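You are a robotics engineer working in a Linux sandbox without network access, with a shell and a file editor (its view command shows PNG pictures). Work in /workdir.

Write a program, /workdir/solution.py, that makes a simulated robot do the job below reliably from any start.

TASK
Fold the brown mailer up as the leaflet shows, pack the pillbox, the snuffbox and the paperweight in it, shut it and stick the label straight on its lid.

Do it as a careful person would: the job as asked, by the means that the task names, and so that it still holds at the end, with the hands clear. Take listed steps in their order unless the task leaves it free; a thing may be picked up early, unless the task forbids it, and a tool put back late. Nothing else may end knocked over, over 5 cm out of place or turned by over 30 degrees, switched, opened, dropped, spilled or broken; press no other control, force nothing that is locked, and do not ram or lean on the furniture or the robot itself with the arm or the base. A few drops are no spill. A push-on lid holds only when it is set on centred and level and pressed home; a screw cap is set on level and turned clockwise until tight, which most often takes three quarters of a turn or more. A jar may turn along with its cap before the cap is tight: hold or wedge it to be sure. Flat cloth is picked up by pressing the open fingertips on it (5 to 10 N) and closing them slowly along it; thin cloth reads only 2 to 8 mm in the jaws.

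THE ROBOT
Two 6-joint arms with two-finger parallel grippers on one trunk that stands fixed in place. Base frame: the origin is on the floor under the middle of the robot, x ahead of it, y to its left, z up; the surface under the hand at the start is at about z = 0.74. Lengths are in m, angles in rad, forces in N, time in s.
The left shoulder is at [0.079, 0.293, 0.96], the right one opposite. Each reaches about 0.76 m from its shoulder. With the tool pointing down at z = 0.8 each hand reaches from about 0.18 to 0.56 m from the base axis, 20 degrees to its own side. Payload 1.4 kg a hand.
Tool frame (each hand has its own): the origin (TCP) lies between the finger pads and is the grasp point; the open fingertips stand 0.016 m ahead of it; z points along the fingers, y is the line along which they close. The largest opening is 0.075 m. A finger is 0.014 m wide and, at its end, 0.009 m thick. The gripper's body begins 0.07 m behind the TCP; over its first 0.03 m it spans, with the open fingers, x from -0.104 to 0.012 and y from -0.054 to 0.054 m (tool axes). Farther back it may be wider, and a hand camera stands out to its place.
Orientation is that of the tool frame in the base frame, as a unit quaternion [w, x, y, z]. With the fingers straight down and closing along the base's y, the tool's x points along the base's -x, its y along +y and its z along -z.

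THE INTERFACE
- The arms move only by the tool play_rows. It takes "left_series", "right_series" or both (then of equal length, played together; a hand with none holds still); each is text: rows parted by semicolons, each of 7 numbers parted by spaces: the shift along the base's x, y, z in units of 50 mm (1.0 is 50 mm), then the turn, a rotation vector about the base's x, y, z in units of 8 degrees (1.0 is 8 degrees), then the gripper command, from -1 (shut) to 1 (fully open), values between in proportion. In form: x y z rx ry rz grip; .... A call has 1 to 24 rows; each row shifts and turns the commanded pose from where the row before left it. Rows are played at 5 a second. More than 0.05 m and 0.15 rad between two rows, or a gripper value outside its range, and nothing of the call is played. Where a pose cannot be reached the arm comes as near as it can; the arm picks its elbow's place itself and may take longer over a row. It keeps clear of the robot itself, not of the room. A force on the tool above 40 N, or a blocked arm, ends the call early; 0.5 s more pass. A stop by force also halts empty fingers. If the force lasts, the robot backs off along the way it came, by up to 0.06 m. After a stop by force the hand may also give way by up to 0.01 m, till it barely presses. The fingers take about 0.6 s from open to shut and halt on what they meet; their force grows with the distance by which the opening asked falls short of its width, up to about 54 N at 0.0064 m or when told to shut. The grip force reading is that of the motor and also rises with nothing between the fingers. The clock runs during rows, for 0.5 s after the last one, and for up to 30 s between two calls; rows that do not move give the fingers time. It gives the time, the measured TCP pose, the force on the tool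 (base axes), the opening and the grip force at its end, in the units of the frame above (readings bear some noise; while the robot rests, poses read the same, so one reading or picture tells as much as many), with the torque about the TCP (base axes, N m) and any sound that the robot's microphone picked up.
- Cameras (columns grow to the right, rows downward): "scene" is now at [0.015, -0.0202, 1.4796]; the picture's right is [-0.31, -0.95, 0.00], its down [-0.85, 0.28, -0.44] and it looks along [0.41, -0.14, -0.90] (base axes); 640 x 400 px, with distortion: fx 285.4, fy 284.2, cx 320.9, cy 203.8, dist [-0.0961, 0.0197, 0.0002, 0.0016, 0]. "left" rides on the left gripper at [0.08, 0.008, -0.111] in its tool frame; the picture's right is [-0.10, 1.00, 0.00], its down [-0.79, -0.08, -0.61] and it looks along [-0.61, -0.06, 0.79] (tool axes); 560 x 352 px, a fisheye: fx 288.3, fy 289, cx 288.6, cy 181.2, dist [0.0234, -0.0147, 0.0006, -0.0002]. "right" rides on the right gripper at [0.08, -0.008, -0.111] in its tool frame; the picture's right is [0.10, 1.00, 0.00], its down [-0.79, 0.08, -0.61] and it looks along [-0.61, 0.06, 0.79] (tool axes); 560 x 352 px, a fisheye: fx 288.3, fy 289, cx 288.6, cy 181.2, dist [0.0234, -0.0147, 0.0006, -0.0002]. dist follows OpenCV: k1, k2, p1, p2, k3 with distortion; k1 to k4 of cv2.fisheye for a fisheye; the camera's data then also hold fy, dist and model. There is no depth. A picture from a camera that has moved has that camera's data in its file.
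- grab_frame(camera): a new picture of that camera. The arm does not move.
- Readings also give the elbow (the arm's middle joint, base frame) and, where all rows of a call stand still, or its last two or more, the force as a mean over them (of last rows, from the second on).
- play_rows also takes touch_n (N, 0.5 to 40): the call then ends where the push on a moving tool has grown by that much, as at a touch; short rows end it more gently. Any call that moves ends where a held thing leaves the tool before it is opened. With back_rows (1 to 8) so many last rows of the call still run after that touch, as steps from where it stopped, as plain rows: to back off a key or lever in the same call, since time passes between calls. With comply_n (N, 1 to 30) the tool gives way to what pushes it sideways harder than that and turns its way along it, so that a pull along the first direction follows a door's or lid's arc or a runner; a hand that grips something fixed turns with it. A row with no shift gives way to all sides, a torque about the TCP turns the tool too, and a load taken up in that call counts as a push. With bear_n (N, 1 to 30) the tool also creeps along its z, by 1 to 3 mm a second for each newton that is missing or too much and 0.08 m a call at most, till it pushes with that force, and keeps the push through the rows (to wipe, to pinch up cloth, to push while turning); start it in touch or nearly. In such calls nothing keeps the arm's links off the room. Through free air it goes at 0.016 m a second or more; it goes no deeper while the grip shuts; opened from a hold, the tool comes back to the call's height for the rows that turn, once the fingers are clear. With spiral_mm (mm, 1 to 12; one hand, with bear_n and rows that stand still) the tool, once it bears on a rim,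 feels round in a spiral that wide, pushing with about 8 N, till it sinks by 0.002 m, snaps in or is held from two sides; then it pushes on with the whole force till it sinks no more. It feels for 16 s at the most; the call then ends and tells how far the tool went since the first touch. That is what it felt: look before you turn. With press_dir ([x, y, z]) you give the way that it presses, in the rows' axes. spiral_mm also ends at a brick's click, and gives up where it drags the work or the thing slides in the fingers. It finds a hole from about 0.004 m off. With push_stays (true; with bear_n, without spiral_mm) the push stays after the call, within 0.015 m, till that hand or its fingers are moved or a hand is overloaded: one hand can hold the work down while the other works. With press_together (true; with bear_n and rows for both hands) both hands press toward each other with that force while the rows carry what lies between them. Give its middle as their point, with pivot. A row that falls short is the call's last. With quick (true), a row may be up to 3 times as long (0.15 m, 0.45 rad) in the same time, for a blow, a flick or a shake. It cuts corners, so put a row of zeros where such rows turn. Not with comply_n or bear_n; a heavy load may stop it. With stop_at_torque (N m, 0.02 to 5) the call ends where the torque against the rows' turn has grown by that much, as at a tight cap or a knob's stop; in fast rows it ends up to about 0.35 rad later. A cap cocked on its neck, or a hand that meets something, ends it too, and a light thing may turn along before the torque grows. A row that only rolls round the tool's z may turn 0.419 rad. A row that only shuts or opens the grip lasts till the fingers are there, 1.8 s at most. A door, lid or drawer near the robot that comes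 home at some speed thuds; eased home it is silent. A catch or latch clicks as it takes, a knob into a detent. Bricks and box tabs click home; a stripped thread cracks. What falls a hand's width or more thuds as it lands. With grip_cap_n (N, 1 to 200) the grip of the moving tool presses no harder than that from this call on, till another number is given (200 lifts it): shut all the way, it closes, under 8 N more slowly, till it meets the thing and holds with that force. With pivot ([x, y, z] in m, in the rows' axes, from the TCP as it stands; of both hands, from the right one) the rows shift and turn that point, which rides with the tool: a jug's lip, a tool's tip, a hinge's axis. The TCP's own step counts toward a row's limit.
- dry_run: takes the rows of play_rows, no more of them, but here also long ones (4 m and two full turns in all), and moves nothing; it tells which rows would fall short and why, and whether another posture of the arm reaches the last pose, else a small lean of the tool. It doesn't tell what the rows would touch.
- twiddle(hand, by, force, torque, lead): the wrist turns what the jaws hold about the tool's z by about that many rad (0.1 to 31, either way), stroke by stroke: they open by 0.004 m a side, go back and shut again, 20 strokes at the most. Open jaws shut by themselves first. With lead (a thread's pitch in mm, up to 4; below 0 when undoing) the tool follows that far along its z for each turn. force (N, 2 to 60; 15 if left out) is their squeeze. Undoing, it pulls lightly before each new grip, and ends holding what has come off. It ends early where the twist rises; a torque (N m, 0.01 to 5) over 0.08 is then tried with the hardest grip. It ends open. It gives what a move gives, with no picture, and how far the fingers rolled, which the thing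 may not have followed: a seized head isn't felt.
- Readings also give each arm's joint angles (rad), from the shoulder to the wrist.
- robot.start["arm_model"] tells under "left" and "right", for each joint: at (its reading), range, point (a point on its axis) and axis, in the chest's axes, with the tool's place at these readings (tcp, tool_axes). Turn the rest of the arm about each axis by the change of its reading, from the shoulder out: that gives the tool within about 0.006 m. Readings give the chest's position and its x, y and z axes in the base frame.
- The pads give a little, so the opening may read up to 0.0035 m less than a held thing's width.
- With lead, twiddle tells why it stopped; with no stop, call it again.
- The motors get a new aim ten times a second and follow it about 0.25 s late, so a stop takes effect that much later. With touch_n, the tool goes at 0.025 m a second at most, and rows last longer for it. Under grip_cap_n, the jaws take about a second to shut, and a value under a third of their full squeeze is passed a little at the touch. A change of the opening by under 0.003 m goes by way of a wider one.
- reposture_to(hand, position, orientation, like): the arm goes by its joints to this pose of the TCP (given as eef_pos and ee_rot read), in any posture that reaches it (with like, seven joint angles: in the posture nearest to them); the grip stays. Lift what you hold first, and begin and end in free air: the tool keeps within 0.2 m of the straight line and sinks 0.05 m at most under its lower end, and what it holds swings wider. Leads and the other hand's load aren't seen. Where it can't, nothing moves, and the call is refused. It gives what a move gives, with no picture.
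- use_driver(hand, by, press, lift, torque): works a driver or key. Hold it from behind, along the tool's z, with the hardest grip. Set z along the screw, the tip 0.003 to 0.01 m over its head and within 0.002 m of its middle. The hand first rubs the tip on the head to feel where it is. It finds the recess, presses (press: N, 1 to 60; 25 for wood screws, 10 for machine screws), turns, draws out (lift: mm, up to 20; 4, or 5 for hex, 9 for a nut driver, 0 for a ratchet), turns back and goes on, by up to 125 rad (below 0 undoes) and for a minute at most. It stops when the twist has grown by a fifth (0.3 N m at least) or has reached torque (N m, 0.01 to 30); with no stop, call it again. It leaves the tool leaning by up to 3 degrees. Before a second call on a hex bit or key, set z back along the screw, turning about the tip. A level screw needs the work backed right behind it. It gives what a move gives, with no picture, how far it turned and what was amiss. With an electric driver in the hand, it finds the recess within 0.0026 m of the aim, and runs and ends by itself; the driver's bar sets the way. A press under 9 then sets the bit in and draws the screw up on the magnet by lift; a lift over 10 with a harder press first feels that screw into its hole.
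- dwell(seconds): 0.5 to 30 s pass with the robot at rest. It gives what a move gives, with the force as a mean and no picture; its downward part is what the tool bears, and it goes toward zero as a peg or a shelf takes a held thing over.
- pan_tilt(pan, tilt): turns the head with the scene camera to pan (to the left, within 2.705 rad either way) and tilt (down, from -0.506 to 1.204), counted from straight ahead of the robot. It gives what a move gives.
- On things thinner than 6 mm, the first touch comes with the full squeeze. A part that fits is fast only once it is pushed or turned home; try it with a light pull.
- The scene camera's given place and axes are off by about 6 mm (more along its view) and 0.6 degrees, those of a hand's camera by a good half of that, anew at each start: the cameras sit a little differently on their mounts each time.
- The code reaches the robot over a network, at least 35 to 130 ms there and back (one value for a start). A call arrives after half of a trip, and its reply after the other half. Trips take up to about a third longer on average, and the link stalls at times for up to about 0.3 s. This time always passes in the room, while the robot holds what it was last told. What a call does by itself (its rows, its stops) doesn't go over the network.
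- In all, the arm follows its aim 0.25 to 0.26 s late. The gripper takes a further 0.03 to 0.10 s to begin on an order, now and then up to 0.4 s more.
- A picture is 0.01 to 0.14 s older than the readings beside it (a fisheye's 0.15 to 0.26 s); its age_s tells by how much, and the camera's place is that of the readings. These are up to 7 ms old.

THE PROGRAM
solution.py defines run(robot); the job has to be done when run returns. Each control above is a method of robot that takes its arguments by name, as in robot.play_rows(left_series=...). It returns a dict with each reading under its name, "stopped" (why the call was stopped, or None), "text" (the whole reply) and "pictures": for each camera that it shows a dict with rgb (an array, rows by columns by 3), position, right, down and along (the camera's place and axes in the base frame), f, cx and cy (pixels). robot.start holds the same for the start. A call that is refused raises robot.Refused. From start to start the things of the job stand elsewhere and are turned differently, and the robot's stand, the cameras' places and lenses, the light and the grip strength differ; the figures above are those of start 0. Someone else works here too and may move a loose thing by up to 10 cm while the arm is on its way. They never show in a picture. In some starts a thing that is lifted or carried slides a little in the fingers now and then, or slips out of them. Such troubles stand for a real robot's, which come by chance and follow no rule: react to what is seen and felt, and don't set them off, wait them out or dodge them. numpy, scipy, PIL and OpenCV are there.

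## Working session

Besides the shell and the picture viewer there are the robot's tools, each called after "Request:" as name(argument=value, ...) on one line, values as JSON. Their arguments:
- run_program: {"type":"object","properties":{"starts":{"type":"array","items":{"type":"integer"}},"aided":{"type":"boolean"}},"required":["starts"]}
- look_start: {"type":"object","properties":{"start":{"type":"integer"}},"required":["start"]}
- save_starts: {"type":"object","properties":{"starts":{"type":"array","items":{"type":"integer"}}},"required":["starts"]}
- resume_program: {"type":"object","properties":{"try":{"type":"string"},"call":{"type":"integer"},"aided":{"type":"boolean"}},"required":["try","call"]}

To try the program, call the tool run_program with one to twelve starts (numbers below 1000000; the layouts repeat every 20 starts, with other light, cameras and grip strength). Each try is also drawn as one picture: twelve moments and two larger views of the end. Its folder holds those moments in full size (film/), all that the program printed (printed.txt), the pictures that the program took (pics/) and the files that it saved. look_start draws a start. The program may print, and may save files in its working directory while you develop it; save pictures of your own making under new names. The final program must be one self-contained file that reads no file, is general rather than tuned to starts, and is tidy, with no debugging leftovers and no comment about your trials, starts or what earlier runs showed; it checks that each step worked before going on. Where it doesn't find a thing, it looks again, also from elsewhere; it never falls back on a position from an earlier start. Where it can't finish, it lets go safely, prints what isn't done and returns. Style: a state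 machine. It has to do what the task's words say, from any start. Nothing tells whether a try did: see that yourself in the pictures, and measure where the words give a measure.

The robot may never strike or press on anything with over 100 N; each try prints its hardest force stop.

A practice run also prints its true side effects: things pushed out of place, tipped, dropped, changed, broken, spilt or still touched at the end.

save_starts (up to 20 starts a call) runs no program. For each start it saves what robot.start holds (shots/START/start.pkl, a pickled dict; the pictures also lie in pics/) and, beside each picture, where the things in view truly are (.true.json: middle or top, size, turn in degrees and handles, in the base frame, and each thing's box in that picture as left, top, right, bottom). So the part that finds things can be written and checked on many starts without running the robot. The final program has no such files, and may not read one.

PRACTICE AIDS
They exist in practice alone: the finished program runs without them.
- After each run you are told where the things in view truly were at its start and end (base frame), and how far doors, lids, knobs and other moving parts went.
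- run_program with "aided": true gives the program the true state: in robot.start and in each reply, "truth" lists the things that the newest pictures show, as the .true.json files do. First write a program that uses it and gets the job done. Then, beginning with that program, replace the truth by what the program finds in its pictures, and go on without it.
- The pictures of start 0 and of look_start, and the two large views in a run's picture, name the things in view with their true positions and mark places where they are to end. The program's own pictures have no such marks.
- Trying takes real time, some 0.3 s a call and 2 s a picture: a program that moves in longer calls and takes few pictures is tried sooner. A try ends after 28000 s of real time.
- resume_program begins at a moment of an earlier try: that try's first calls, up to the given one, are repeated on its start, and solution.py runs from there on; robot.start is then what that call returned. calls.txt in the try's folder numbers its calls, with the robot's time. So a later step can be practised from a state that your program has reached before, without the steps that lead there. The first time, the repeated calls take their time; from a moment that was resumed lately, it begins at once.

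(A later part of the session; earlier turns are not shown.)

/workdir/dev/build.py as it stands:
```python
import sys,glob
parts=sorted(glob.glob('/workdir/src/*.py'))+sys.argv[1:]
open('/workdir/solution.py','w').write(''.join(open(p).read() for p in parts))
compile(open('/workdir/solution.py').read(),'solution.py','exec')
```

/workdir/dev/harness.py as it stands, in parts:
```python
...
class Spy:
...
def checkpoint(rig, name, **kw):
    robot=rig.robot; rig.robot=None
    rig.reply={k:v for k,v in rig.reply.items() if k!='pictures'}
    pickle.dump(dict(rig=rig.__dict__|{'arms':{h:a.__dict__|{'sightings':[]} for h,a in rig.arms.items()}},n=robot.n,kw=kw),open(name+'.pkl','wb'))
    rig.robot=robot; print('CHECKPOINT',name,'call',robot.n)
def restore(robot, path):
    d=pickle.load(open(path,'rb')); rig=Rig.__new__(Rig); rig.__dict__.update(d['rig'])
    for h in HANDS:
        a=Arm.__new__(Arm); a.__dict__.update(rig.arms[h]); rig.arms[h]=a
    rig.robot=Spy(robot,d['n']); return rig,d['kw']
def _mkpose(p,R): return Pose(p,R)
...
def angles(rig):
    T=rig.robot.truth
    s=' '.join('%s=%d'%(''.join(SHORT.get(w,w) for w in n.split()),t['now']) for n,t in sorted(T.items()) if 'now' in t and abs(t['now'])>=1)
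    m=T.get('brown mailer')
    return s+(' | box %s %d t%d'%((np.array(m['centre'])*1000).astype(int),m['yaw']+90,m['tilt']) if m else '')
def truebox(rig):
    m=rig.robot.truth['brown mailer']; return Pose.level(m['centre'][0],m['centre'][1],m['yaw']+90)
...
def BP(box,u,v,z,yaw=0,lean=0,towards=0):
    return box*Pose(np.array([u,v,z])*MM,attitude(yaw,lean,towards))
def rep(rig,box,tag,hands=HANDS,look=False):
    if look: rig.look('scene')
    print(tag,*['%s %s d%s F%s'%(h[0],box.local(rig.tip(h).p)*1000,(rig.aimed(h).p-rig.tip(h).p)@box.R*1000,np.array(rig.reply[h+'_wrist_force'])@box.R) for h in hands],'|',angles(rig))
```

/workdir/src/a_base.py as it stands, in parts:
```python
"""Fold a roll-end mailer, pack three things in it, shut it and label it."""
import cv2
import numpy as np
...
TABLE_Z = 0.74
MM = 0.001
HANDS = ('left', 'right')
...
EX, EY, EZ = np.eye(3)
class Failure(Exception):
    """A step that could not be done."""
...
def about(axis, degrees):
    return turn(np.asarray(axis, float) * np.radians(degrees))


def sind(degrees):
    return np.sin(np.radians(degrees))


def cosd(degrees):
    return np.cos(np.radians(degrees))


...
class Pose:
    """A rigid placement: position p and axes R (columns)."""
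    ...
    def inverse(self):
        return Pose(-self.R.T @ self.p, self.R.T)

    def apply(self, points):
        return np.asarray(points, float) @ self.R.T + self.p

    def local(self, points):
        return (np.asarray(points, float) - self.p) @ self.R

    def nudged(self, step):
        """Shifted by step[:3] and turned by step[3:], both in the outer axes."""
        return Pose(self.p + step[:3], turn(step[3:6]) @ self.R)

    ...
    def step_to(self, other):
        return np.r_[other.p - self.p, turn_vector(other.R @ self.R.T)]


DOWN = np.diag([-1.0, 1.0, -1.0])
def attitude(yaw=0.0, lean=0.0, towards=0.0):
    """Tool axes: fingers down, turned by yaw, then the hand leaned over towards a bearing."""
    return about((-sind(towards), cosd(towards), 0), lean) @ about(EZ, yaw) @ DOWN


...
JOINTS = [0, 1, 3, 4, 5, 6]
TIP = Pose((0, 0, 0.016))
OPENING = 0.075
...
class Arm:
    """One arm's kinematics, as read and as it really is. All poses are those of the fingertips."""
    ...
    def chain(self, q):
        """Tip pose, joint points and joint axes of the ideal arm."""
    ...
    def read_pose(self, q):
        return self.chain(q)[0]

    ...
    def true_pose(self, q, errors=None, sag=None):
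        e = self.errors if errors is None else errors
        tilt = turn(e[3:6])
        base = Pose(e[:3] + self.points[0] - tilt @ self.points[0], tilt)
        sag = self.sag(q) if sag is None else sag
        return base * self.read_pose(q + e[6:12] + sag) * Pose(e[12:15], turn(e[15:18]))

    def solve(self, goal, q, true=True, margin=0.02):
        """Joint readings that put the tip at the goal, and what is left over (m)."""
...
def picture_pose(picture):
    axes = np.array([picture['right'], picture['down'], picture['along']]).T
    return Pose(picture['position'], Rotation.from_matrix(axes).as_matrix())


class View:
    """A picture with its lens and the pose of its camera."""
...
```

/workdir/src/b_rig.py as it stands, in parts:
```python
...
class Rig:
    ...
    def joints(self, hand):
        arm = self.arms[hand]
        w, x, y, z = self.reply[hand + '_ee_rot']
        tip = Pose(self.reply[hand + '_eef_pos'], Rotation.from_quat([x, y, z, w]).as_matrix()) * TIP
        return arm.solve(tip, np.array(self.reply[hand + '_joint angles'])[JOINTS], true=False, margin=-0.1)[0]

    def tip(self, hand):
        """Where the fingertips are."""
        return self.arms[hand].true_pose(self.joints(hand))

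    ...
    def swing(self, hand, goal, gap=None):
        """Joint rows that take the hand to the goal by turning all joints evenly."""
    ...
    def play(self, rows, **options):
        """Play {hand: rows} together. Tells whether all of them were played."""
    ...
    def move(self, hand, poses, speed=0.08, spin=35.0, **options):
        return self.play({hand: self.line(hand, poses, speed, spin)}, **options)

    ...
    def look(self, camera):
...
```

```bash
cd /workdir && cat >> dev/harness.py <<'EOF'
LOG=[]
def klog(rig):
    for h in HANDS:
        q=rig.joints(h); tip,pts,ax=rig.arms[h].chain(q); tcp=(tip*TIP.inverse()).p
        tau=np.cross(ax,tcp-pts)@np.array(rig.reply[h+'_wrist_force'])+ax@np.array(rig.reply[h+'_torque'])
        LOG.append((h,rig.aim[h]-q,tau))
    pickle.dump(LOG,open('klog.pkl','wb'))
def FP(box,u,v,z,yaw,lean,towards,y):
    "pose that puts the point (0,y,0) of the tip frame at u,v,z"
    return BP(box,u,v,z,yaw,lean,towards)*Pose((0,-y*MM,0))
EOF
cat > dev/e1.py <<'EOF'
def run(robot):
    rig,kw=restore(robot,'/workdir/runs/007_start16/cal.pkl'); box=kw['box']
    R=lambda u,v,z: BP(box,u,v,z,0,20,270)
    rig.play({'right':rig.swing('right',R(0,0,80),0)})
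    rig.move('right',[R(0,0,12),R(0,0,-10)]); klog(rig)
    rig.move('right',[R(0,-5,-30)]); klog(rig); rep(rig,box,'R',['right'])
    def show(tag):
        klog(rig); p=box.local(rig.tip('left').apply((0,0.02,0)))*1000
        print(tag,p,np.array(rig.reply['left_wrist_force'])@box.R,angles(rig))
    for lean in (20,35,50,62):
        box=truebox(rig)
        L=lambda u,v,z: FP(box,u,v,z,0,lean,90,20)
        if not rig.play({'left':rig.swing('left',L(28,224,50),0.04)}): return
        rig.move('left',[L(28,224,10),L(28,224,-3)]); show('lean %d down'%lean)
        for v in (212,202,192):
            rig.move('left',[L(28,v,-2)]); show(' v%d'%v)
        if lean==20: rig.look('scene')
        rig.move('left',[L(28,190,14)]); show(' up')
        rig.move('left',[L(28,190,-2)]); show(' down')
        rig.move('left',[L(28,235,6),L(28,235,50)]); show(' off')
EOF
python3 dev/build.py dev/harness.py dev/e1.py
```

```text
(no output)
```

Request:
resume_program(try="007_start16", call=53, aided=true)

```text
start 16: the program ran to its end; ended at 118 s after 36 calls; force stops 0; side effects: parcel box is still touched; picture: runs/011_start16/film.png
truly, at the start (base frame, m): brown mailer middle [0.369, -0.034, 0.741], turned -101.0 degrees; pillbox middle [0.295, 0.306, 0.751], turned -124.0 degrees; brown mailer inside top [0.373, -0.035, 0.743], turned -101.0 degrees; snuffbox middle [0.502, 0.289, 0.751], turned -43.0 degrees; paperweight middle [0.364, 0.264, 0.751], turned -109.0 degrees; label middle [0.346, -0.382, 0.815], turned -68.0 degrees; label feeder middle [0.388, -0.365, 0.777], turned -68.0 degrees; brown mailer left front ear middle [0.316, 0.096, 0.741], turned to -0.0 degrees (shut 90.0, open 0.0); brown mailer left inner wall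 middle [0.406, 0.149, 0.741], turned to -0.0 degrees (shut 90.0, open 0.0); brown mailer left wall top middle [0.4, 0.12, 0.741], turned to -0.0 degrees (shut 90.0, open 0.0); brown mailer left outer wall middle [0.394, 0.09, 0.741], turned to -0.0 degrees (shut 90.0, open 0.0); brown mailer front wall middle [0.292, -0.018, 0.741], turned to 0.0 degrees (shut 90.0, open 0.0); brown mailer left back ear middle [0.469, 0.066, 0.741], turned to 0.0 degrees (shut 90.0, open 0.0); brown mailer right inner wall middle [0.333, -0.217, 0.741], turned to 0.0 degrees (shut 90.0, open 0.0); brown mailer back wall middle [0.447, -0.049, 0.741], turned to -0.0 degrees (shut 90.0, open 0.0); brown mailer right wall top middle [0.339, -0.188, 0.741], turned to -0.0 degrees (shut 90.0, open 0.0)
truly, at the end (base frame, m): brown mailer middle [0.37, -0.032, 0.741], turned -101.0 degrees; pillbox middle [0.295, 0.306, 0.751], turned -124.0 degrees; brown mailer inside top [0.374, -0.033, 0.743], turned -101.0 degrees; snuffbox middle [0.502, 0.289, 0.751], turned -43.0 degrees; paperweight middle [0.364, 0.264, 0.751], turned -109.0 degrees; label middle [0.346, -0.382, 0.815], turned -68.0 degrees; brown mailer back wall middle [0.447, -0.048, 0.741], turned to 0.0 degrees (shut 90.0, open 0.0); brown mailer front wall middle [0.293, -0.017, 0.741], turned to 0.0 degrees (shut 90.0, open 0.0); brown mailer left inner wall middle [0.407, 0.151, 0.742], turned to 0.0 degrees (shut 90.0, open 0.0); brown mailer left wall top middle [0.401, 0.121, 0.742], turned to -0.0 degrees (shut 90.0, open 0.0); brown mailer right outer wall middle [0.345, -0.156, 0.741], turned to 0.0 degrees (shut 90.0, open 0.0); brown mailer left outer wall middle [0.395, 0.091, 0.741], turned to 0.0 degrees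 (shut 90.0, open 0.0); brown mailer right back ear middle [0.423, -0.163, 0.742], turned to 0.0 degrees (shut 90.0, open 0.0); brown mailer right front ear middle [0.271, -0.132, 0.742], turned to 0.0 degrees (shut 90.0, open 0.0); brown mailer left back ear middle [0.469, 0.067, 0.742], turned to 0.0 degrees (shut 90.0, open 0.0); brown mailer left front ear middle [0.317, 0.098, 0.742], turned to 0.0 degrees (shut 90.0, open 0.0)
truly, parts that move: brown mailer left front ear turns from 90 (shut) to 0 (open) degrees: -0 at the start, -0 to -0 on the way, 0 at the end; brown mailer left inner wall turns from 90 (shut) to 0 (open) degrees: -0 at the start, -0 to 0.1 on the way, 0 at the end; brown mailer left wall top turns from 90 (shut) to 0 (open) degrees: -0 at the start, -0 to 0.1 on the way, -0 at the end; brown mailer left outer wall turns from 90 (shut) to 0 (open) degrees: -0 at the start, -0 to 0.3 on the way, 0 at the end; brown mailer front wall turns from 90 (shut) to 0 (open) degrees: 0 at the start, 0 to 0 on the way, 0 at the end; brown mailer left back ear turns from 90 (shut) to 0 (open) degrees: 0 at the start, 0 to 0 on the way, 0 at the end; brown mailer right inner wall turns from 90 (shut) to 0 (open) degrees: 0 at the start, 0 to 0 on the way, 0 at the end; brown mailer back wall turns from 90 (shut) to 0 (open) degrees: -0 at the start, -0 to -0 on the way, 0 at the end
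R r [ 1.7 -0.1  0.8] d[ -1.7  -4.9 -30.8] F[-1.1 -6.4 15.8] |  | box [369 -34 741] -11 t0
lean 20 down [ 30.2 225.2   1.7] [1.8 1.3 6. ]  | box [370 -33 741] -11 t0
 v212 [ 30.  223.9   2.4] [1.4 3.2 3.7]  | box [370 -33 741] -11 t0
 v202 [ 30.8 218.8   1.8] [-0.   4.8  6. ]  | box [370 -33 741] -11 t0
 v192 [ 31.1 215.4   1.7] [0.3 6.3 5.6]  | box [370 -33 741] -11 t0
 up [ 26.8 195.    9.1] [1.1 0.3 0.5]  | box [370 -33 741] -11 t0
 down [ 31.1 193.7   4.1] [0.7 0.8 3.8]  | box [370 -33 741] -11 t0
 off [ 26.2 236.1  46. ] [-0.5 -0.4 -1. ]  | box [370 -33 741] -11 t0
lean 35 down [ 29.8 225.3   4. ] [-0.8  0.8  2.9]  | box [370 -33 741] -11 t0
 v212 [ 30.2 221.5   4.6] [0.3 2.9 4.7]  | box [370 -33 741] -11 t0
 v202 [ 31.9 215.9   4.7] [3.  5.9 3.5]  | box [370 -33 741] -11 t0
 v192 [ 33.3 207.6   4.5] [2.6 5.8 4.6]  | box [370 -33 741] -11 t0
 up [ 29.6 199.3   9. ] [ 1.7  0.5 -0.2]  | box [370 -33 741] -11 t0
 down [ 30.9 197.1   6.4] [0.2 2.4 3.6]  | box [370 -33 741] -11 t0
 off [ 26.8 234.6  46.1] [ 0.6  0.5 -0.3]  | box [370 -33 741] -11 t0
lean 50 down [ 28.6 224.3   5.9] [-1.3  0.3  3.4]  | box [370 -33 741] -11 t0
 v212 [ 29.9 221.4   6.3] [0.7 6.4 4.4]  | box [370 -33 741] -11 t0
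 v202 [ 32.  214.5   6.6] [2.1 6.6 4.5]  | box [370 -33 741] -11 t0
 v192 [ 33.3 207.4   6.5] [2.1 6.5 4.8]  | box [370 -33 741] -11 t0
 up [ 31.9 206.9   8.1] [1.2 5.  0.6]  | box [370 -33 741] -11 t0
 down [ 32.6 207.1   5.9] [-2.5  4.4  5.1]  | box [370 -33 741] -11 t0
 off [ 26.8 234.3  46.8] [ 1.6  0.9 -0.7]  | box [370 -33 741] -11 t0
lean 62 down [ 27.6 223.9   7.3] [-2.7  0.4  4. ]  | box [370 -33 741] -11 t0
 v212 [ 28.  221.2   7.7] [0.8 5.9 5.2]  | box [370 -33 741] -11 t0
 v202 [ 30.5 213.1   7.6] [-2.6  2.5  4.4]  | box [370 -33 741] -11 t0
 v192 [ 31.9 207.8   7.8] [1.6 9.1 4.5]  | box [370 -33 741] -11 t0
 up [ 31.  207.2   8.5] [1.6 6.5 0.5]  | box [370 -33 741] -11 t0
 down [ 31.2 207.2   7.1] [-3.3  6.5  5.4]  | box [370 -33 741] -11 t0
 off [ 28.5 234.2  47.6] [ 1.   1.4 -0.6]  | box [370 -32 741] -11 t0
```

```bash
cd /workdir && python3 -c "
import pickle,numpy as np
np.set_printoptions(linewidth=200,suppress=True,precision=2)
L=pickle.load(open('runs/011_start16/klog.pkl','rb'))
for h in ('left','right'):
    d=np.array([l[1] for l in L if l[0]==h]); t=np.array([l[2] for l in L if l[0]==h])
    for j in range(6):
        A=np.c_[t[:,j],np.ones(len(t))]; c=np.linalg.lstsq(A,d[:,j],rcond=None)[0]
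        print(h,j,'k=%.1f'%(-1/c[0]),'off %.4f'%c[1],'res %.4f'%np.std(A@c-d[:,j]),'tau range',t[:,j].min().round(2),t[:,j].max().round(2),'dq',d[:,j].min().round(4),d[:,j].max().round(4))
"
cat > dev/e1.py <<'EOF'
def run(robot):
    rig,kw=restore(robot,'/workdir/runs/007_start16/cal.pkl'); box=kw['box']
    out=[]
    def touch(R,tag):
        P=lambda z: Pose((0.36,0.06,TABLE_Z+z*MM),R)
        try:
            ok=rig.move('left',[P(25)],0.15,40) and rig.move('left',[P(14),P(0)],0.03)
        except Failure as e:
            print(tag,'unreach'); return
        if not ok: return
        klog(rig); t=rig.tip('left'); print(tag,'z %.1f'%((t.p[2]-TABLE_Z)*1000-2.8),'n',(t.R.T@-EZ).round(3).tolist(),np.array(rig.reply['left_wrist_force']))
        out.append((t.p,t.R,rig.reply['left_wrist_force'])); pickle.dump(out,open('touch.pkl','wb'))
        rig.move('left',[P(25)],0.15)
    rig.play({'left':rig.swing('left',Pose((0.36,0.06,0.8),DOWN),0)})
    for lean in (-20,-10,0,5,10,15,20,30,40,50,60): touch(attitude(0,lean,90),'y%d'%lean)
    touch(attitude(0,0,90),'0')
    for lean in (0,10,20,30,40,50,60): touch(attitude(-90,lean,90),'xa%d'%lean)
    touch(attitude(-90,0,90),'0')
    touch(attitude(0,0,90),'0')
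    for lean in (0,10,20,30,40): touch(attitude(75,lean,165),'xb%d'%lean)
EOF
python3 dev/build.py dev/harness.py dev/e1.py
```

```text
left 0 k=86.9 off 0.0006 res 0.0058 tau range -3.72 0.19 dq -0.0051 0.0378
left 1 k=96.7 off -0.0038 res 0.0080 tau range -2.63 0.43 dq -0.0103 0.0312
left 2 k=215.4 off 0.0008 res 0.0054 tau range -1.79 0.34 dq -0.0069 0.0177
left 3 k=48.1 off -0.0113 res 0.0132 tau range -0.55 0.78 dq -0.0447 0.0191
left 4 k=22.0 off -0.0049 res 0.0102 tau range -0.25 0.91 dq -0.0619 0.0063
left 5 k=18.0 off 0.0026 res 0.0060 tau range -0.22 0.14 dq -0.0071 0.0206
right 0 k=253.2 off 0.0095 res 0.0017 tau range -1.41 -0.34 dq 0.0032 0.0147
right 1 k=91.7 off 0.0127 res 0.0023 tau range -5.26 -2.36 dq 0.0338 0.0677
right 2 k=192.8 off 0.0095 res 0.0023 tau range -2.05 -0.47 dq 0.0042 0.0197
right 3 k=113.2 off -0.0657 res 0.0079 tau range 0.29 0.89 dq -0.0775 -0.0316
right 4 k=16.5 off 0.0080 res 0.0067 tau range -0.95 -0.37 dq 0.0037 0.0588
right 5 k=2676.9 off 0.0007 res 0.0008 tau range 0.0 0.12 dq -0.0004 0.0033
```

Request:
resume_program(try="007_start16", call=53, aided=true)

```text
start 16: the program ran to its end; ended at 176 s after 79 calls; force stops 0; side effects: none; picture: runs/012_start16/film.png
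truly, at the start (base frame, m): brown mailer middle [0.369, -0.034, 0.741], turned -101.0 degrees; pillbox middle [0.295, 0.306, 0.751], turned -124.0 degrees; brown mailer inside top [0.373, -0.035, 0.743], turned -101.0 degrees; snuffbox middle [0.502, 0.289, 0.751], turned -43.0 degrees; paperweight middle [0.364, 0.264, 0.751], turned -109.0 degrees; label middle [0.346, -0.382, 0.815], turned -68.0 degrees; label feeder middle [0.388, -0.365, 0.777], turned -68.0 degrees; brown mailer left front ear middle [0.316, 0.096, 0.741], turned to -0.0 degrees (shut 90.0, open 0.0); brown mailer left inner wall middle [0.406, 0.149, 0.741], turned to -0.0 degrees (shut 90.0, open 0.0); brown mailer left wall top middle [0.4, 0.12, 0.741], turned to -0.0 degrees (shut 90.0, open 0.0); brown mailer left outer wall middle [0.394, 0.09, 0.741], turned to -0.0 degrees (shut 90.0, open 0.0); brown mailer front wall middle [0.292, -0.018, 0.741], turned to 0.0 degrees (shut 90.0, open 0.0); brown mailer left back ear middle [0.469, 0.066, 0.741], turned to 0.0 degrees (shut 90.0, open 0.0); brown mailer right inner wall middle [0.333, -0.217, 0.741], turned to 0.0 degrees (shut 90.0, open 0.0); brown mailer back wall middle [0.447, -0.049, 0.741], turned to -0.0 degrees (shut 90.0, open 0.0); brown mailer right wall top middle [0.339, -0.188, 0.741], turned to -0.0 degrees (shut 90.0, open 0.0)
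truly, at the end (base frame, m): brown mailer middle [0.373, -0.04, 0.742], turned -101.0 degrees; pillbox middle [0.295, 0.306, 0.751], turned -124.0 degrees; brown mailer inside top [0.377, -0.04, 0.743], turned -101.0 degrees; snuffbox middle [0.502, 0.289, 0.751], turned -43.0 degrees; paperweight middle [0.364, 0.264, 0.751], turned -109.0 degrees; label middle [0.346, -0.382, 0.815], turned -68.0 degrees; brown mailer left front ear middle [0.32, 0.091, 0.742], turned to 0.0 degrees (shut 90.0, open 0.0); brown mailer left outer wall middle [0.398, 0.084, 0.742], turned to 0.0 degrees (shut 90.0, open 0.0); brown mailer left wall top middle [0.404, 0.114, 0.742], turned to 0.0 degrees (shut 90.0, open 0.0); brown mailer left inner wall middle [0.41, 0.143, 0.742], turned to -0.0 degrees (shut 90.0, open 0.0); brown mailer front wall middle [0.296, -0.024, 0.742], turned to 0.0 degrees (shut 90.0, open 0.0); brown mailer left back ear middle [0.472, 0.06, 0.742], turned to 0.0 degrees (shut 90.0, open 0.0); brown mailer back wall middle [0.45, -0.055, 0.742], turned to -0.0 degrees (shut 90.0, open 0.0); brown mailer left lid wing middle [0.548, 0.034, 0.742], turned to 0.0 degrees (shut 90.0, open 0.0); brown mailer right front ear middle [0.273, -0.139, 0.742], turned to -0.0 degrees (shut 90.0, open 0.0); brown mailer lid middle [0.526, -0.071, 0.742], turned to 0.0 degrees (shut 90.0, open 0.0)
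truly, parts that move: brown mailer left front ear turns from 90 (shut) to 0 (open) degrees: -0 at the start, -0 to -0 on the way, 0 at the end; brown mailer left inner wall turns from 90 (shut) to 0 (open) degrees: -0 at the start, -0 to -0 on the way, -0 at the end; brown mailer left wall top turns from 90 (shut) to 0 (open) degrees: -0 at the start, -0 to -0 on the way, 0 at the end; brown mailer left outer wall turns from 90 (shut) to 0 (open) degrees: -0 at the start, -0 to -0 on the way, 0 at the end; brown mailer front wall turns from 90 (shut) to 0 (open) degrees: 0 at the start, 0 to 0 on the way, 0 at the end; brown mailer left back ear turns from 90 (shut) to 0 (open) degrees: 0 at the start, 0 to 0 on the way, 0 at the end; brown mailer right inner wall turns from 90 (shut) to 0 (open) degrees: 0 at the start, 0 to 0 on the way, 0 at the end; brown mailer back wall turns from 90 (shut) to 0 (open) degrees: -0 at the start, -0 to -0 on the way, -0 at the end
y-20 z 1.4 n [-0.0, -0.332, 0.943] [ 1.2 -1.7  0.9]
y-10 z -0.1 n [0.011, -0.172, 0.985] [-1.5  0.6  1.8]
y0 z -0.1 n [0.008, -0.003, 1.0] [-0.8  0.2 -0.2]
y5 z 0.1 n [0.003, 0.084, 0.996] [ 0.8 -0.6  0.2]
y10 z 0.1 n [0.008, 0.173, 0.985] [0.8 0.  1.8]
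y15 z 0.6 n [0.009, 0.26, 0.966] [-0.3  0.   1.7]
y20 z 1.5 n [0.004, 0.339, 0.941] [ 0.2 -0.3  1. ]
y30 z 2.4 n [0.007, 0.502, 0.865] [-0.1  1.6  3.1]
y40 z 3.3 n [0.002, 0.644, 0.765] [-0.3  1.4  4. ]
y50 z 4.4 n [-0.005, 0.774, 0.633] [-0.8  0.5  4.1]
y60 z 5.3 n [-0.0, 0.874, 0.485] [-0.8  0.5  3.8]
0 z 0.0 n [0.004, 0.006, 1.0] [-1.3  1.1  0.2]
xa0 z 0.3 n [0.004, -0.006, 1.0] [ 0.  -0.4  0.2]
xa10 z -0.4 n [0.172, -0.006, 0.985] [-0.3  0.   1.6]
xa20 z 0.4 n [0.338, -0.005, 0.941] [-0.3 -0.5  1.3]
xa30 z 1.1 n [0.499, -0.009, 0.867] [-0.9  0.   1.9]
xa40 z 2.2 n [0.64, -0.014, 0.768] [0.  0.1 0.7]
xa50 z 2.9 n [0.77, -0.018, 0.637] [-0.3  0.7  2. ]
xa60 z 11.1 n [0.859, 0.021, 0.511] [-3.1 -0.9 16.5]
0 z -0.2 n [0.004, -0.006, 1.0] [-0.3 -0.5 -0.5]
0 z 0.6 n [0.002, 0.004, 1.0] [ 0.8 -0.4  0.6]
xb0 z -0.7 n [-0.003, 0.006, 1.0] [-0.2 -1.2 -0.1]
xb10 z -0.1 n [-0.008, 0.178, 0.984] [ 0.4  0.3 -0.5]
xb20 z 0.9 n [-0.006, 0.345, 0.939] [-0.6  1.7  3.3]
xb30 z 2.2 n [-0.012, 0.513, 0.858] [-0.5  1.3  0.8]
xb40 z 3.1 n [-0.012, 0.654, 0.756] [-0.1  0.5  1.8]
```

```bash
cd /workdir
python3 -c "
import pickle,numpy as np
np.set_printoptions(linewidth=200,suppress=True,precision=3)
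L=pickle.load(open('runs/011_start16/klog.pkl','rb'))+pickle.load(open('runs/012_start16/klog.pkl','rb'))
d=np.array([l[1] for l in L]); t=np.array([l[2] for l in L])
for j in range(6):
    c=np.linalg.lstsq(d[:,[j]],t[:,j],rcond=None)[0]
    print(j,'k=%.1f'%-c[0],'res %.3f'%np.std(d[:,j]*c[0]-t[:,j]), 'std tau %.3f'%t[:,j].std())
import sys
for a,b in list(zip(d,t))[:24:2]+list(zip(d,t))[1:24:6]: print(a*[80,80,80,15,15,15],-b)
"
```

```text
0 k=76.7 res 0.321 std tau 0.853
1 k=73.1 res 0.549 std tau 2.018
2 k=72.8 res 0.391 std tau 0.688
3 k=8.3 res 0.219 std tau 0.357
4 k=13.7 res 0.136 std tau 0.401
5 k=8.2 res 0.058 std tau 0.080
[-0.406 -0.376 -0.001  0.076 -0.111 -0.099] [-0.045  0.126  0.117 -0.009  0.07  -0.058]
[-0.406 -0.376 -0.001  0.076 -0.111 -0.099] [-0.098 -0.12  -0.087  0.116  0.051  0.022]
[ 0.116  0.842  0.321 -0.103 -0.053  0.019] [ 0.599  2.625  1.707  0.184 -0.021 -0.025]
[ 1.542  0.923  0.283 -0.179 -0.335  0.144] [ 1.361  1.626  1.111  0.134 -0.413  0.077]
[ 1.828  0.782  0.618 -0.249 -0.614  0.235] [ 1.897  2.251  1.01  -0.257 -0.66   0.13 ]
[ 2.352  0.994  0.457 -0.282 -0.929  0.308] [ 2.495  2.132  1.004 -0.201 -0.914  0.222]
[ 0.06  -0.582 -0.337  0.079 -0.358  0.106] [ 0.237  0.36   0.439  0.197 -0.121 -0.017]
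[ 0.008  1.463  0.007 -0.071 -0.316  0.043] [ 0.384  1.539  0.875 -0.018 -0.04  -0.018]
[ 0.027 -0.625 -0.301  0.049 -0.086 -0.013] [-0.187 -0.434 -0.344 -0.058  0.011  0.006]
[ 0.216  0.995  0.732 -0.291  0.008  0.098] [ 0.258  0.943  0.218 -0.308 -0.005 -0.05 ]
[ 1.744  0.63   1.331 -0.443 -0.047  0.157] [ 1.184  1.884  0.981 -0.103 -0.089 -0.012]
[ 2.041  0.947  1.415 -0.423 -0.302  0.2  ] [ 2.511  1.953  1.763  0.546 -0.622  0.137]
[ 0.254  2.706  0.333 -0.474  0.056  0.05 ] [ 0.343  2.356  0.466 -0.505  0.373 -0.02 ]
[ 1.132  5.398  1.326 -1.14   0.757  0.024] [ 1.371  5.162  1.48  -0.709  0.686 -0.052]
[ 1.092  5.337  1.505 -1.14   0.779  0.01 ] [ 1.232  5.241  1.76  -0.549  0.764 -0.116]
[ 1.114  5.318  1.471 -1.113  0.804  0.008] [ 1.114  4.824  1.247 -0.77   0.704 -0.028]
```

```bash
cd /workdir && cat > src/b_rig.py <<'EOF'


# ------------------------------------------------------------------ motion

ROW_TIME = 0.2
ROWS_PER_CALL = 24
JOINT_STIFFNESS = np.array([80, 80, 80, 10, 14, 10.0])
JOINT_DRAG = np.array([0.004, 0.005, 0.004, 0.005, 0.005, 0.004])
NO_PUSH = np.zeros(3)

Leg = namedtuple('Leg', 'pose gap push', defaults=(None, None))
Row = namedtuple('Row', 'joints gap push')


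class Rig:
    """Moves the two hands through true poses and takes pictures with true camera poses.

    The joints are soft, so a wanted push is turned into a command that lies beyond the wanted place.
    """

    def __init__(self, robot):
        self.robot = robot
        self.reply = robot.start
        self.arms = {hand: Arm(hand, robot.start) for hand in HANDS}
        self.row = {hand: Row(self.arms[hand].home, OPENING, NO_PUSH) for hand in HANDS}
        self.command = {hand: self.arms[hand].home for hand in HANDS}
        self.heading = {hand: np.zeros(6) for hand in HANDS}
        self.scene_error = Pose()

    def joints(self, hand):
        arm = self.arms[hand]
        w, x, y, z = self.reply[hand + '_ee_rot']
        tip = Pose(self.reply[hand + '_eef_pos'], Rotation.from_quat([x, y, z, w]).as_matrix()) * TIP
        return arm.solve(tip, np.array(self.reply[hand + '_joint angles'])[JOINTS], true=False, margin=-0.1)[0]

    def tip(self, hand):
        """Where the fingertips are."""
        return self.arms[hand].true_pose(self.joints(hand))

    def aimed(self, hand):
        """Where the fingertips are meant to be."""
        return self.arms[hand].true_pose(self.row[hand].joints)

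    def opening(self, hand):
        return self.reply[hand + '_finger_gap']

    def line(self, hand, legs, speed=0.08, spin=35.0, after=None):
        """Rows along straight legs, each a Pose or a Leg."""
        arm, last, rows = self.arms[hand], after or self.row[hand], []
        here = arm.true_pose(last.joints)
        for leg in legs:
            goal, gap, push = leg if isinstance(leg, Leg) else Leg(leg)
            goal = goal or here
            gap = last.gap if gap is None else gap
            push = last.push if push is None else np.asarray(push, float)
            step, q = here.step_to(goal), last.joints
            seconds = max(np.linalg.norm(step[:3]) / speed, np.degrees(np.linalg.norm(step[3:])) / spin,
                          np.linalg.norm(push - last.push) / 20)
            count = max(1, int(np.ceil(seconds / ROW_TIME - 1e-6)))
            for share in np.arange(1, count + 1) / count:
                q, miss = arm.solve(here.nudged(step * share), q)
                if miss > 0.002:
                    raise Failure(f'the {hand} hand cannot reach {goal.p.round(3)}')
                rows.append(Row(q, last.gap + (gap - last.gap) * share, last.push + (push - last.push) * share))
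            here, last = goal, rows[-1]
        return rows

    def swing(self, hand, goal, gap=None, after=None):
        """Rows that take the hand to the goal by turning all joints evenly."""
        arm, before = self.arms[hand], after or self.row[hand]
        first = before.joints
        last, miss = arm.solve(goal, first)
        if miss > 0.002:
            last, miss = arm.solve(goal, arm.home)
        if miss > 0.002:
            raise Failure(f'the {hand} hand cannot reach {goal.p.round(3)}')
        poses = [arm.read_pose(first + (last - first) * t) for t in np.linspace(0, 1, 9)]
        steps = np.array([a.step_to(b) for a, b in zip(poses, poses[1:])]) * 8
        count = int(max(np.linalg.norm(steps[:, :3], axis=1).max() / 0.035,
                        np.linalg.norm(steps[:, 3:], axis=1).max() / 0.12)) + 1
        gap = before.gap if gap is None else gap
        return [Row(first + (last - first) * k / count, gap, NO_PUSH) for k in range(1, count + 1)]

    def series(self, hand, rows):
        """The rows as the robot takes them."""
        arm, lines = self.arms[hand], []
        for row in rows:
            tip, points, axes = arm.chain(row.joints)
            self.heading[hand] = np.clip(self.heading[hand] + (row.joints - self.row[hand].joints) / 0.003, -1, 1)
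            command = row.joints + np.cross(axes, tip.p - points) @ row.push / JOINT_STIFFNESS
            command = command + self.heading[hand] * JOINT_DRAG
            here, there = (arm.read_pose(q) * TIP.inverse() for q in (self.command[hand], command))
            step = here.step_to(there)
            numbers = np.r_[step[:3] / 0.05, np.degrees(step[3:]) / 8, np.clip(2 * row.gap / OPENING - 1, -1, 1)]
            lines.append(' '.join(f'{n:.5f}' for n in numbers))
            self.row[hand], self.command[hand] = row, command
        return '; '.join(lines)

    def play(self, rows, **options):
        """Play {hand: rows} together. Tells whether all of them were played."""
        length = max(len(r) for r in rows.values())
        rows = {hand: r + [r[-1]] * (length - len(r)) for hand, r in rows.items()}
        for first in range(0, length, ROWS_PER_CALL):
            series = {hand + '_series': self.series(hand, r[first:first + ROWS_PER_CALL]) for hand, r in rows.items()}
            self.reply = self.robot.play_rows(**series, **options)
            if self.reply['stopped'] or 'short' in self.reply['text']:
                for hand in rows:
                    self.command[hand] = self.joints(hand)
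                    self.row[hand] = Row(self.command[hand], self.row[hand].gap, NO_PUSH)
                return False
        return True

    def move(self, hand, legs, speed=0.08, spin=35.0, **options):
        return self.play({hand: self.line(hand, legs, speed, spin)}, **options)

    def grip(self, hand, gap, **options):
        return self.play({hand: [self.row[hand]._replace(gap=gap)]}, **options)

    def look(self, camera):
        picture = self.robot.grab_frame(camera=camera)['pictures'][camera]
        given = picture_pose(picture)
        if camera == 'scene':
            return View(picture, given * self.scene_error, camera)
        arm = self.arms[camera]
        q = arm.solve(given * arm.given_mount.inverse(), self.joints(camera), true=False, margin=-0.1)[0]
        view = View(picture, arm.true_pose(q) * arm.mount, camera)
        view.joints = q
        return view
EOF
sed -i 's/^import cv2$/from collections import namedtuple\n\nimport cv2/' src/a_base.py
python3 - <<'EOF'
s=open('/workdir/dev/harness.py').read()
s=s.replace("""    pickle.dump(dict(rig=rig.__dict__|{""","""    pickle.dump(dict(rig=rig.__dict__|{'row':{h:tuple(r) for h,r in rig.row.items()},""")
s=s.replace("""    rig.robot=Spy(robot,d['n']); return""","""    if hasattr(rig,'aim'):
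        rig.row={h:(rig.aim[h],rig.gap[h],NO_PUSH) for h in HANDS}; rig.command=rig.__dict__.pop('aim'); rig.heading={h:np.zeros(6) for h in HANDS}
    rig.row={h:Row(*r) for h,r in rig.row.items()}
    rig.robot=Spy(robot,d['n']); return""")
s=s.replace("LOG.append((h,rig.aim[h]-q,tau))","LOG.append((h,rig.command[h]-q,tau,rig.heading[h].copy(),q))")
open('/workdir/dev/harness.py','w').write(s)
EOF
cat > dev/e1.py <<'EOF'
def run(robot):
    rig,kw=restore(robot,'/workdir/runs/007_start16/cal.pkl'); box=kw['box']
    L=lambda u,v,z: BP(box,u,v,z,0,30,70)
    rig.play({'left':rig.swing('left',L(30,55,80),0)})
    rig.move('left',[L(30,55,12),L(30,55,3),Leg(None,push=box.R@(-2,0,-20))]); rep(rig,box,'L',['left'])
    def show(tag):
        t=rig.tip('right'); p=box.local(t.apply((0,-g/2,0)))*1000
        print(tag,p,'gap %.1f'%(rig.opening('right')*1000),(t.R[:,2]@box.R*100).round(),np.array(rig.reply['right_wrist_force'])@box.R,angles(rig))
    g=0.06
    for lean,side,F in ((8,0,5),(8,10,5),(15,0,5),(4,0,5),(8,0,8)):
        box=truebox(rig)
        R=lambda u,v,z: box*Pose(np.array([u,v,z])*MM,about(EX,side)@attitude(90,lean,180))*Pose((0,g/2,0))
        if abs(box.local(R(0,0,0).p)[0]-g/2)>0.01: 
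            R=lambda u,v,z: box*Pose(np.array([u,v,z])*MM,about(EX,side)@attitude(90,lean,180))*Pose((0,-g/2,0)); g=-g
        if not rig.play({'right':rig.swing('right',R(-110,-45,40),abs(g))}): return
        rig.move('right',[R(-110,-45,10),Leg(R(-110,-45,0),push=(0,0,-1.5))],0.05); show('lean %d side %d down'%(lean,side))
        rig.move('right',[Leg(R(-106.7,-45,0),push=box.R@(F,0,-1))]); show(' push')
        for th in (5,12,25):
            rig.move('right',[Leg(R(-51.5-55.2*cosd(th),-45,55.2*sind(th)),push=box.R@(F,0,0.5))]); show(' th%d'%th)
        if rig.robot.truth['front wall']['now']>15: break
        rig.move('right',[Leg(R(-115,-45,40),push=(0,0,0))]); show(' off'); g=abs(g)
    rig.look('scene')
EOF
python3 dev/build.py dev/harness.py dev/e1.py
```

```text
(no output)
```

Request:
resume_program(try="007_start16", call=53, aided=true)

```text
start 16: the program ran to its end; ended at 85 s after 3 calls; force stops 0; side effects: parcel box is still touched; picture: runs/013_start16/film.png
truly, at the start (base frame, m): brown mailer middle [0.369, -0.034, 0.741], turned -101.0 degrees; pillbox middle [0.295, 0.306, 0.751], turned -124.0 degrees; brown mailer inside top [0.373, -0.035, 0.743], turned -101.0 degrees; snuffbox middle [0.502, 0.289, 0.751], turned -43.0 degrees; paperweight middle [0.364, 0.264, 0.751], turned -109.0 degrees; label middle [0.346, -0.382, 0.815], turned -68.0 degrees; label feeder middle [0.388, -0.365, 0.777], turned -68.0 degrees; brown mailer left front ear middle [0.316, 0.096, 0.741], turned to -0.0 degrees (shut 90.0, open 0.0); brown mailer left inner wall middle [0.406, 0.149, 0.741], turned to -0.0 degrees (shut 90.0, open 0.0); brown mailer left wall top middle [0.4, 0.12, 0.741], turned to -0.0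 degrees (shut 90.0, open 0.0); brown mailer left outer wall middle [0.394, 0.09, 0.741], turned to -0.0 degrees (shut 90.0, open 0.0); brown mailer front wall middle [0.292, -0.018, 0.741], turned to 0.0 degrees (shut 90.0, open 0.0); brown mailer left back ear middle [0.469, 0.066, 0.741], turned to 0.0 degrees (shut 90.0, open 0.0); brown mailer right inner wall middle [0.333, -0.217, 0.741], turned to 0.0 degrees (shut 90.0, open 0.0); brown mailer back wall middle [0.447, -0.049, 0.741], turned to -0.0 degrees (shut 90.0, open 0.0); brown mailer right wall top middle [0.339, -0.188, 0.741], turned to -0.0 degrees (shut 90.0, open 0.0)
truly, at the end (base frame, m): brown mailer middle [0.369, -0.034, 0.741], turned -101.0 degrees; pillbox middle [0.295, 0.306, 0.751], turned -124.0 degrees; brown mailer inside top [0.373, -0.035, 0.743], turned -101.0 degrees; snuffbox middle [0.502, 0.289, 0.751], turned -43.0 degrees; paperweight middle [0.364, 0.264, 0.751], turned -109.0 degrees; label middle [0.346, -0.382, 0.815], turned -68.0 degrees; brown mailer left outer wall middle [0.394, 0.09, 0.741], turned to 0.0 degrees (shut 90.0, open 0.0); brown mailer left back ear middle [0.468, 0.066, 0.741], turned to 0.0 degrees (shut 90.0, open 0.0); brown mailer back wall middle [0.447, -0.049, 0.741], turned to 0.0 degrees (shut 90.0, open 0.0); brown mailer front wall middle [0.292, -0.018, 0.742], turned to -0.0 degrees (shut 90.0, open 0.0); brown mailer right front ear middle [0.27, -0.134, 0.742], turned to -0.0 degrees (shut 90.0, open 0.0); brown mailer left wall top middle [0.4, 0.12, 0.742], turned to -0.0 degrees (shut 90.0, open 0.0); brown mailer left front ear middle [0.316, 0.096, 0.742], turned to 0.0 degrees (shut 90.0, open 0.0); brown mailer left inner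 wall middle [0.406, 0.149, 0.742], turned to -0.0 degrees (shut 90.0, open 0.0); brown mailer left lid wing middle [0.544, 0.04, 0.742], turned to 0.0 degrees (shut 90.0, open 0.0); brown mailer lid middle [0.523, -0.064, 0.742], turned to -0.0 degrees (shut 90.0, open 0.0)
truly, parts that move: brown mailer left front ear turns from 90 (shut) to 0 (open) degrees: -0 at the start, -0 to -0 on the way, 0 at the end; brown mailer left inner wall turns from 90 (shut) to 0 (open) degrees: -0 at the start, -0 to -0 on the way, -0 at the end; brown mailer left wall top turns from 90 (shut) to 0 (open) degrees: -0 at the start, -0 to -0 on the way, -0 at the end; brown mailer left outer wall turns from 90 (shut) to 0 (open) degrees: -0 at the start, -0 to -0 on the way, 0 at the end; brown mailer front wall turns from 90 (shut) to 0 (open) degrees: 0 at the start, 0 to 0 on the way, -0 at the end; brown mailer left back ear turns from 90 (shut) to 0 (open) degrees: 0 at the start, 0 to 0 on the way, 0 at the end; brown mailer right inner wall turns from 90 (shut) to 0 (open) degrees: 0 at the start, 0 to 0 on the way, 0 at the end; brown mailer back wall turns from 90 (shut) to 0 (open) degrees: -0 at the start, -0 to -0 on the way, 0 at the end
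L l [28.3 54.4  0.1] d[1.7 0.6 2.9] F[ 3.1  1.3 20.1] |  | box [369 -34 741] -11 t0
   [call 56] None ["right hand out of reach, approached as far as the arm can: row 14 (row 14: the arm would meet the robot's body; short by 0.024 m and 0.07 rad)"]
```

```bash
cd /workdir && cat > dev/off.py <<'EOF'
# offline: load src + harness, and a start
import glob,pickle,sys
exec(''.join(open(p).read() for p in sorted(glob.glob('/workdir/src/*.py'))+['/workdir/dev/harness.py']))
def start(n): return pickle.load(open('/workdir/shots/%d/start.pkl'%n,'rb'))
EOF
python3 -c "
exec(open('dev/off.py').read())
s=start(16)
a=Arm('right',s); tip,pts,ax=a.chain(a.home)
np.set_printoptions(precision=3)
print(pts); print(tip.local(pts)); print(ax); print(np.degrees(a.limits), np.degrees(a.home))
rig,kw=restore(type('R',(),dict(start=s,Refused=None))(),'runs/007_start16/cal.pkl'); box=kw['box']
P=box*Pose(np.array([-110,-45,40])*MM,attitude(90,8,180))*Pose((0,-0.03,0))
q,m=rig.arms['right'].solve(P,a.home); print(np.degrees(q),m,a.chain(q)[1],P.p,P.R)
"; ls runs/013_start16/film; cat runs/004_start0/printed.txt | head -50 | cut -c1-250
```

```text
[[ 0.06  -0.3    0.919]
 [ 0.078 -0.309  0.96 ]
 [ 0.1   -0.32   1.223]
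 [ 0.326 -0.43   1.233]
 [ 0.362 -0.448  1.16 ]
 [ 0.327 -0.431  1.124]]
[[ 0.224  0.134  0.055]
 [ 0.206  0.125  0.014]
 [ 0.183  0.11  -0.249]
 [-0.044 -0.001 -0.256]
 [-0.079 -0.017 -0.182]
 [-0.044  0.    -0.147]]
[[ 0.     0.     1.   ]
 [ 0.44   0.898  0.   ]
 [ 0.44   0.898  0.   ]
 [ 0.44   0.898  0.   ]
 [-0.898  0.44  -0.011]
 [ 0.004 -0.017 -1.   ]]
[[-148.  173.]
 [ -88.  118.]
 [   2.  175.]
 [ -88.   88.]
 [   2.  178.]
 [-118.  118.]] [-26.09   5.31  96.07  78.    90.78 -25.97]
[ 53.535  28.801 111.82   36.861  95.043 -23.117] 9.909847912000153e-07 [[ 0.06  -0.3    0.919]
 [ 0.072 -0.284  0.96 ]
 [ 0.148 -0.182  1.191]
 [ 0.267 -0.019  1.04 ]
 [ 0.293  0.015  0.968]
 [ 0.273 -0.017  0.931]] [ 0.282 -0.063  0.784] [[-0.191 -0.972  0.137]
 [-0.982  0.189 -0.027]
 [ 0.    -0.139 -0.99 ]]
00_74s.png
01_74s.png
02_74s.png
03_74s.png
04_74s.png
05_74s.png
06_81s.png
07_81s.png
08_81s.png
09_81s.png
10_85s.png
11_85s.png
every row is in reach
right hand would fall short: row 1 (row 1: the arm would meet the other arm; short by 0.027 m and 0.0 rad; no clear posture reaches the last pose from here; it does with the tool turned by [0.262, 0.0, 0.0] rad about the base axes)
right hand would fall short: row 1 (row 1: the arm would meet the other arm; short by 0.077 m and 0.0 rad; no clear posture reaches the last pose from here; it does with the tool turned by [0.524, 0.0, 0.0] rad about the base axes)
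right hand would fall short: row 1 (row 1: the arm would meet the other arm; short by 0.127 m and 0.0 rad; no clear posture reaches the last pose from here)
```

View /workdir/runs/013_start16/film.png

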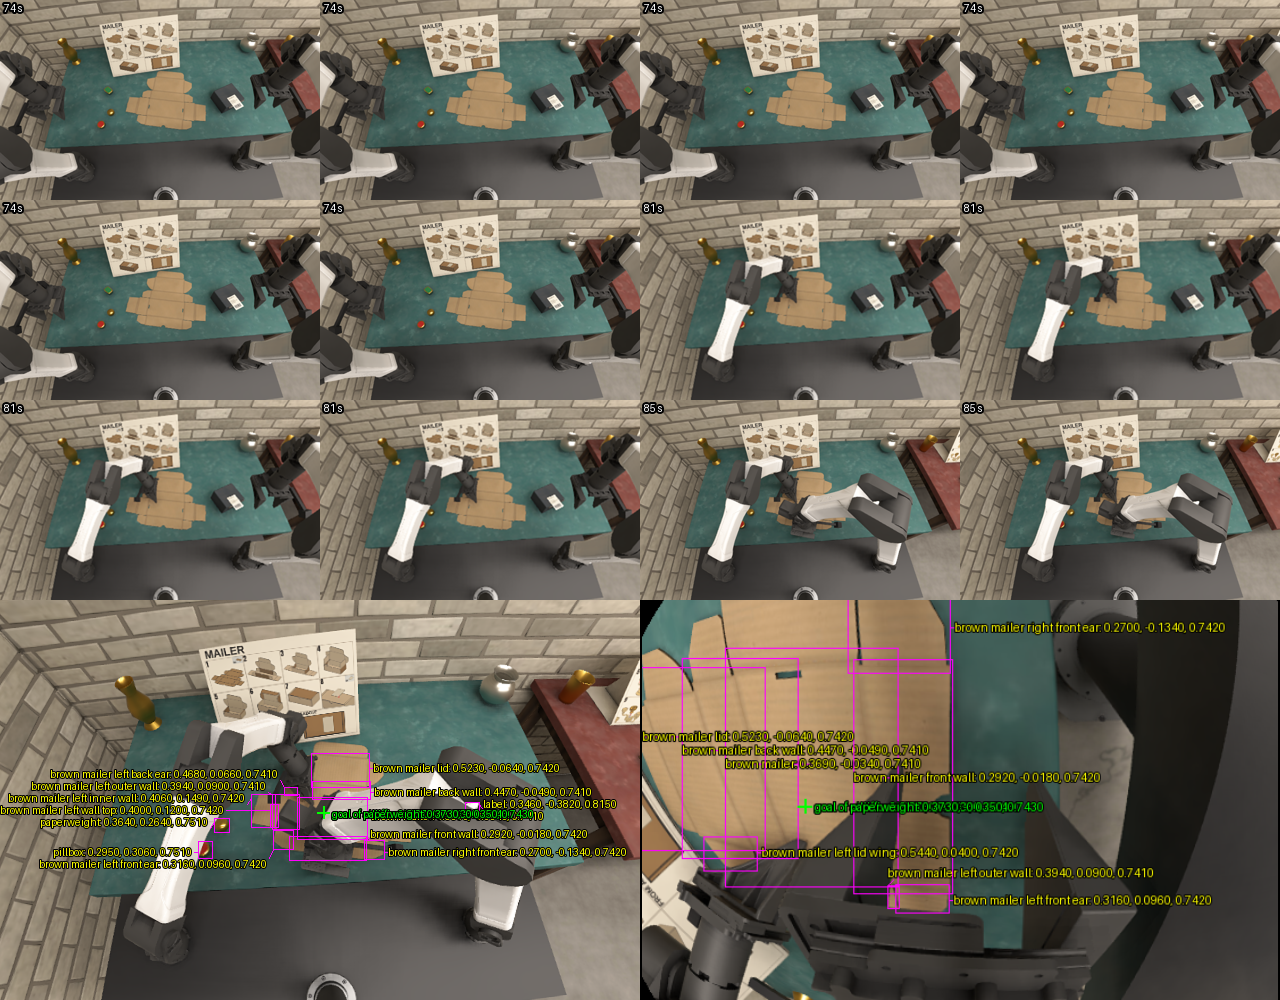

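```bash
cd /workdir && cat > dev/e1.py <<'EOF'
import re
def dry(rig,hand,poses,gap=0.0):
    here=rig.arms[hand].read_pose(rig.command[hand])*TIP.inverse(); rows=[]
    for p in poses:
        p=p*TIP.inverse(); s=here.step_to(p); here=p
        rows.append(' '.join('%.4f'%x for x in np.r_[s[:3]/0.05,np.degrees(s[3:])/8,2*gap/OPENING-1]))
    return rig.robot.dry_run(**{hand+'_series':'; '.join(rows)})['text']
def run(robot):
    rig,kw=restore(robot,'/workdir/runs/007_start16/cal.pkl'); box=kw['box']
    out=[]
    for y in (-0.05,-0.2):
      for att in ((0,0,0),(90,0,0),(-60,0,0),(90,15,180),(90,15,0),(0,15,0),(0,25,270),(90,25,270),(45,0,0)):
        line=[]
        for z in (0.745,0.78,0.81,0.86):
            R=attitude(*att)
            t=dry(rig,'right',[Pose((0.33,-0.3,0.93),DOWN),Pose((0.35,y,z),R),Pose((0.10,y,z),R)],0.075)
            m=re.search(r'\(row (\d+): (.*?); short by ([\d.]+) m',t)
            line.append('%s %s %d'%(m.group(1),m.group(2)[-8:],100+1000*float(m.group(3))) if m else t[:60])
            out.append((y,att,z,t))
        print(y,att,line)
    pickle.dump(out,open('dry.pkl','wb'))
EOF
python3 dev/build.py dev/harness.py dev/e1.py
```

```text
(no output)
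```

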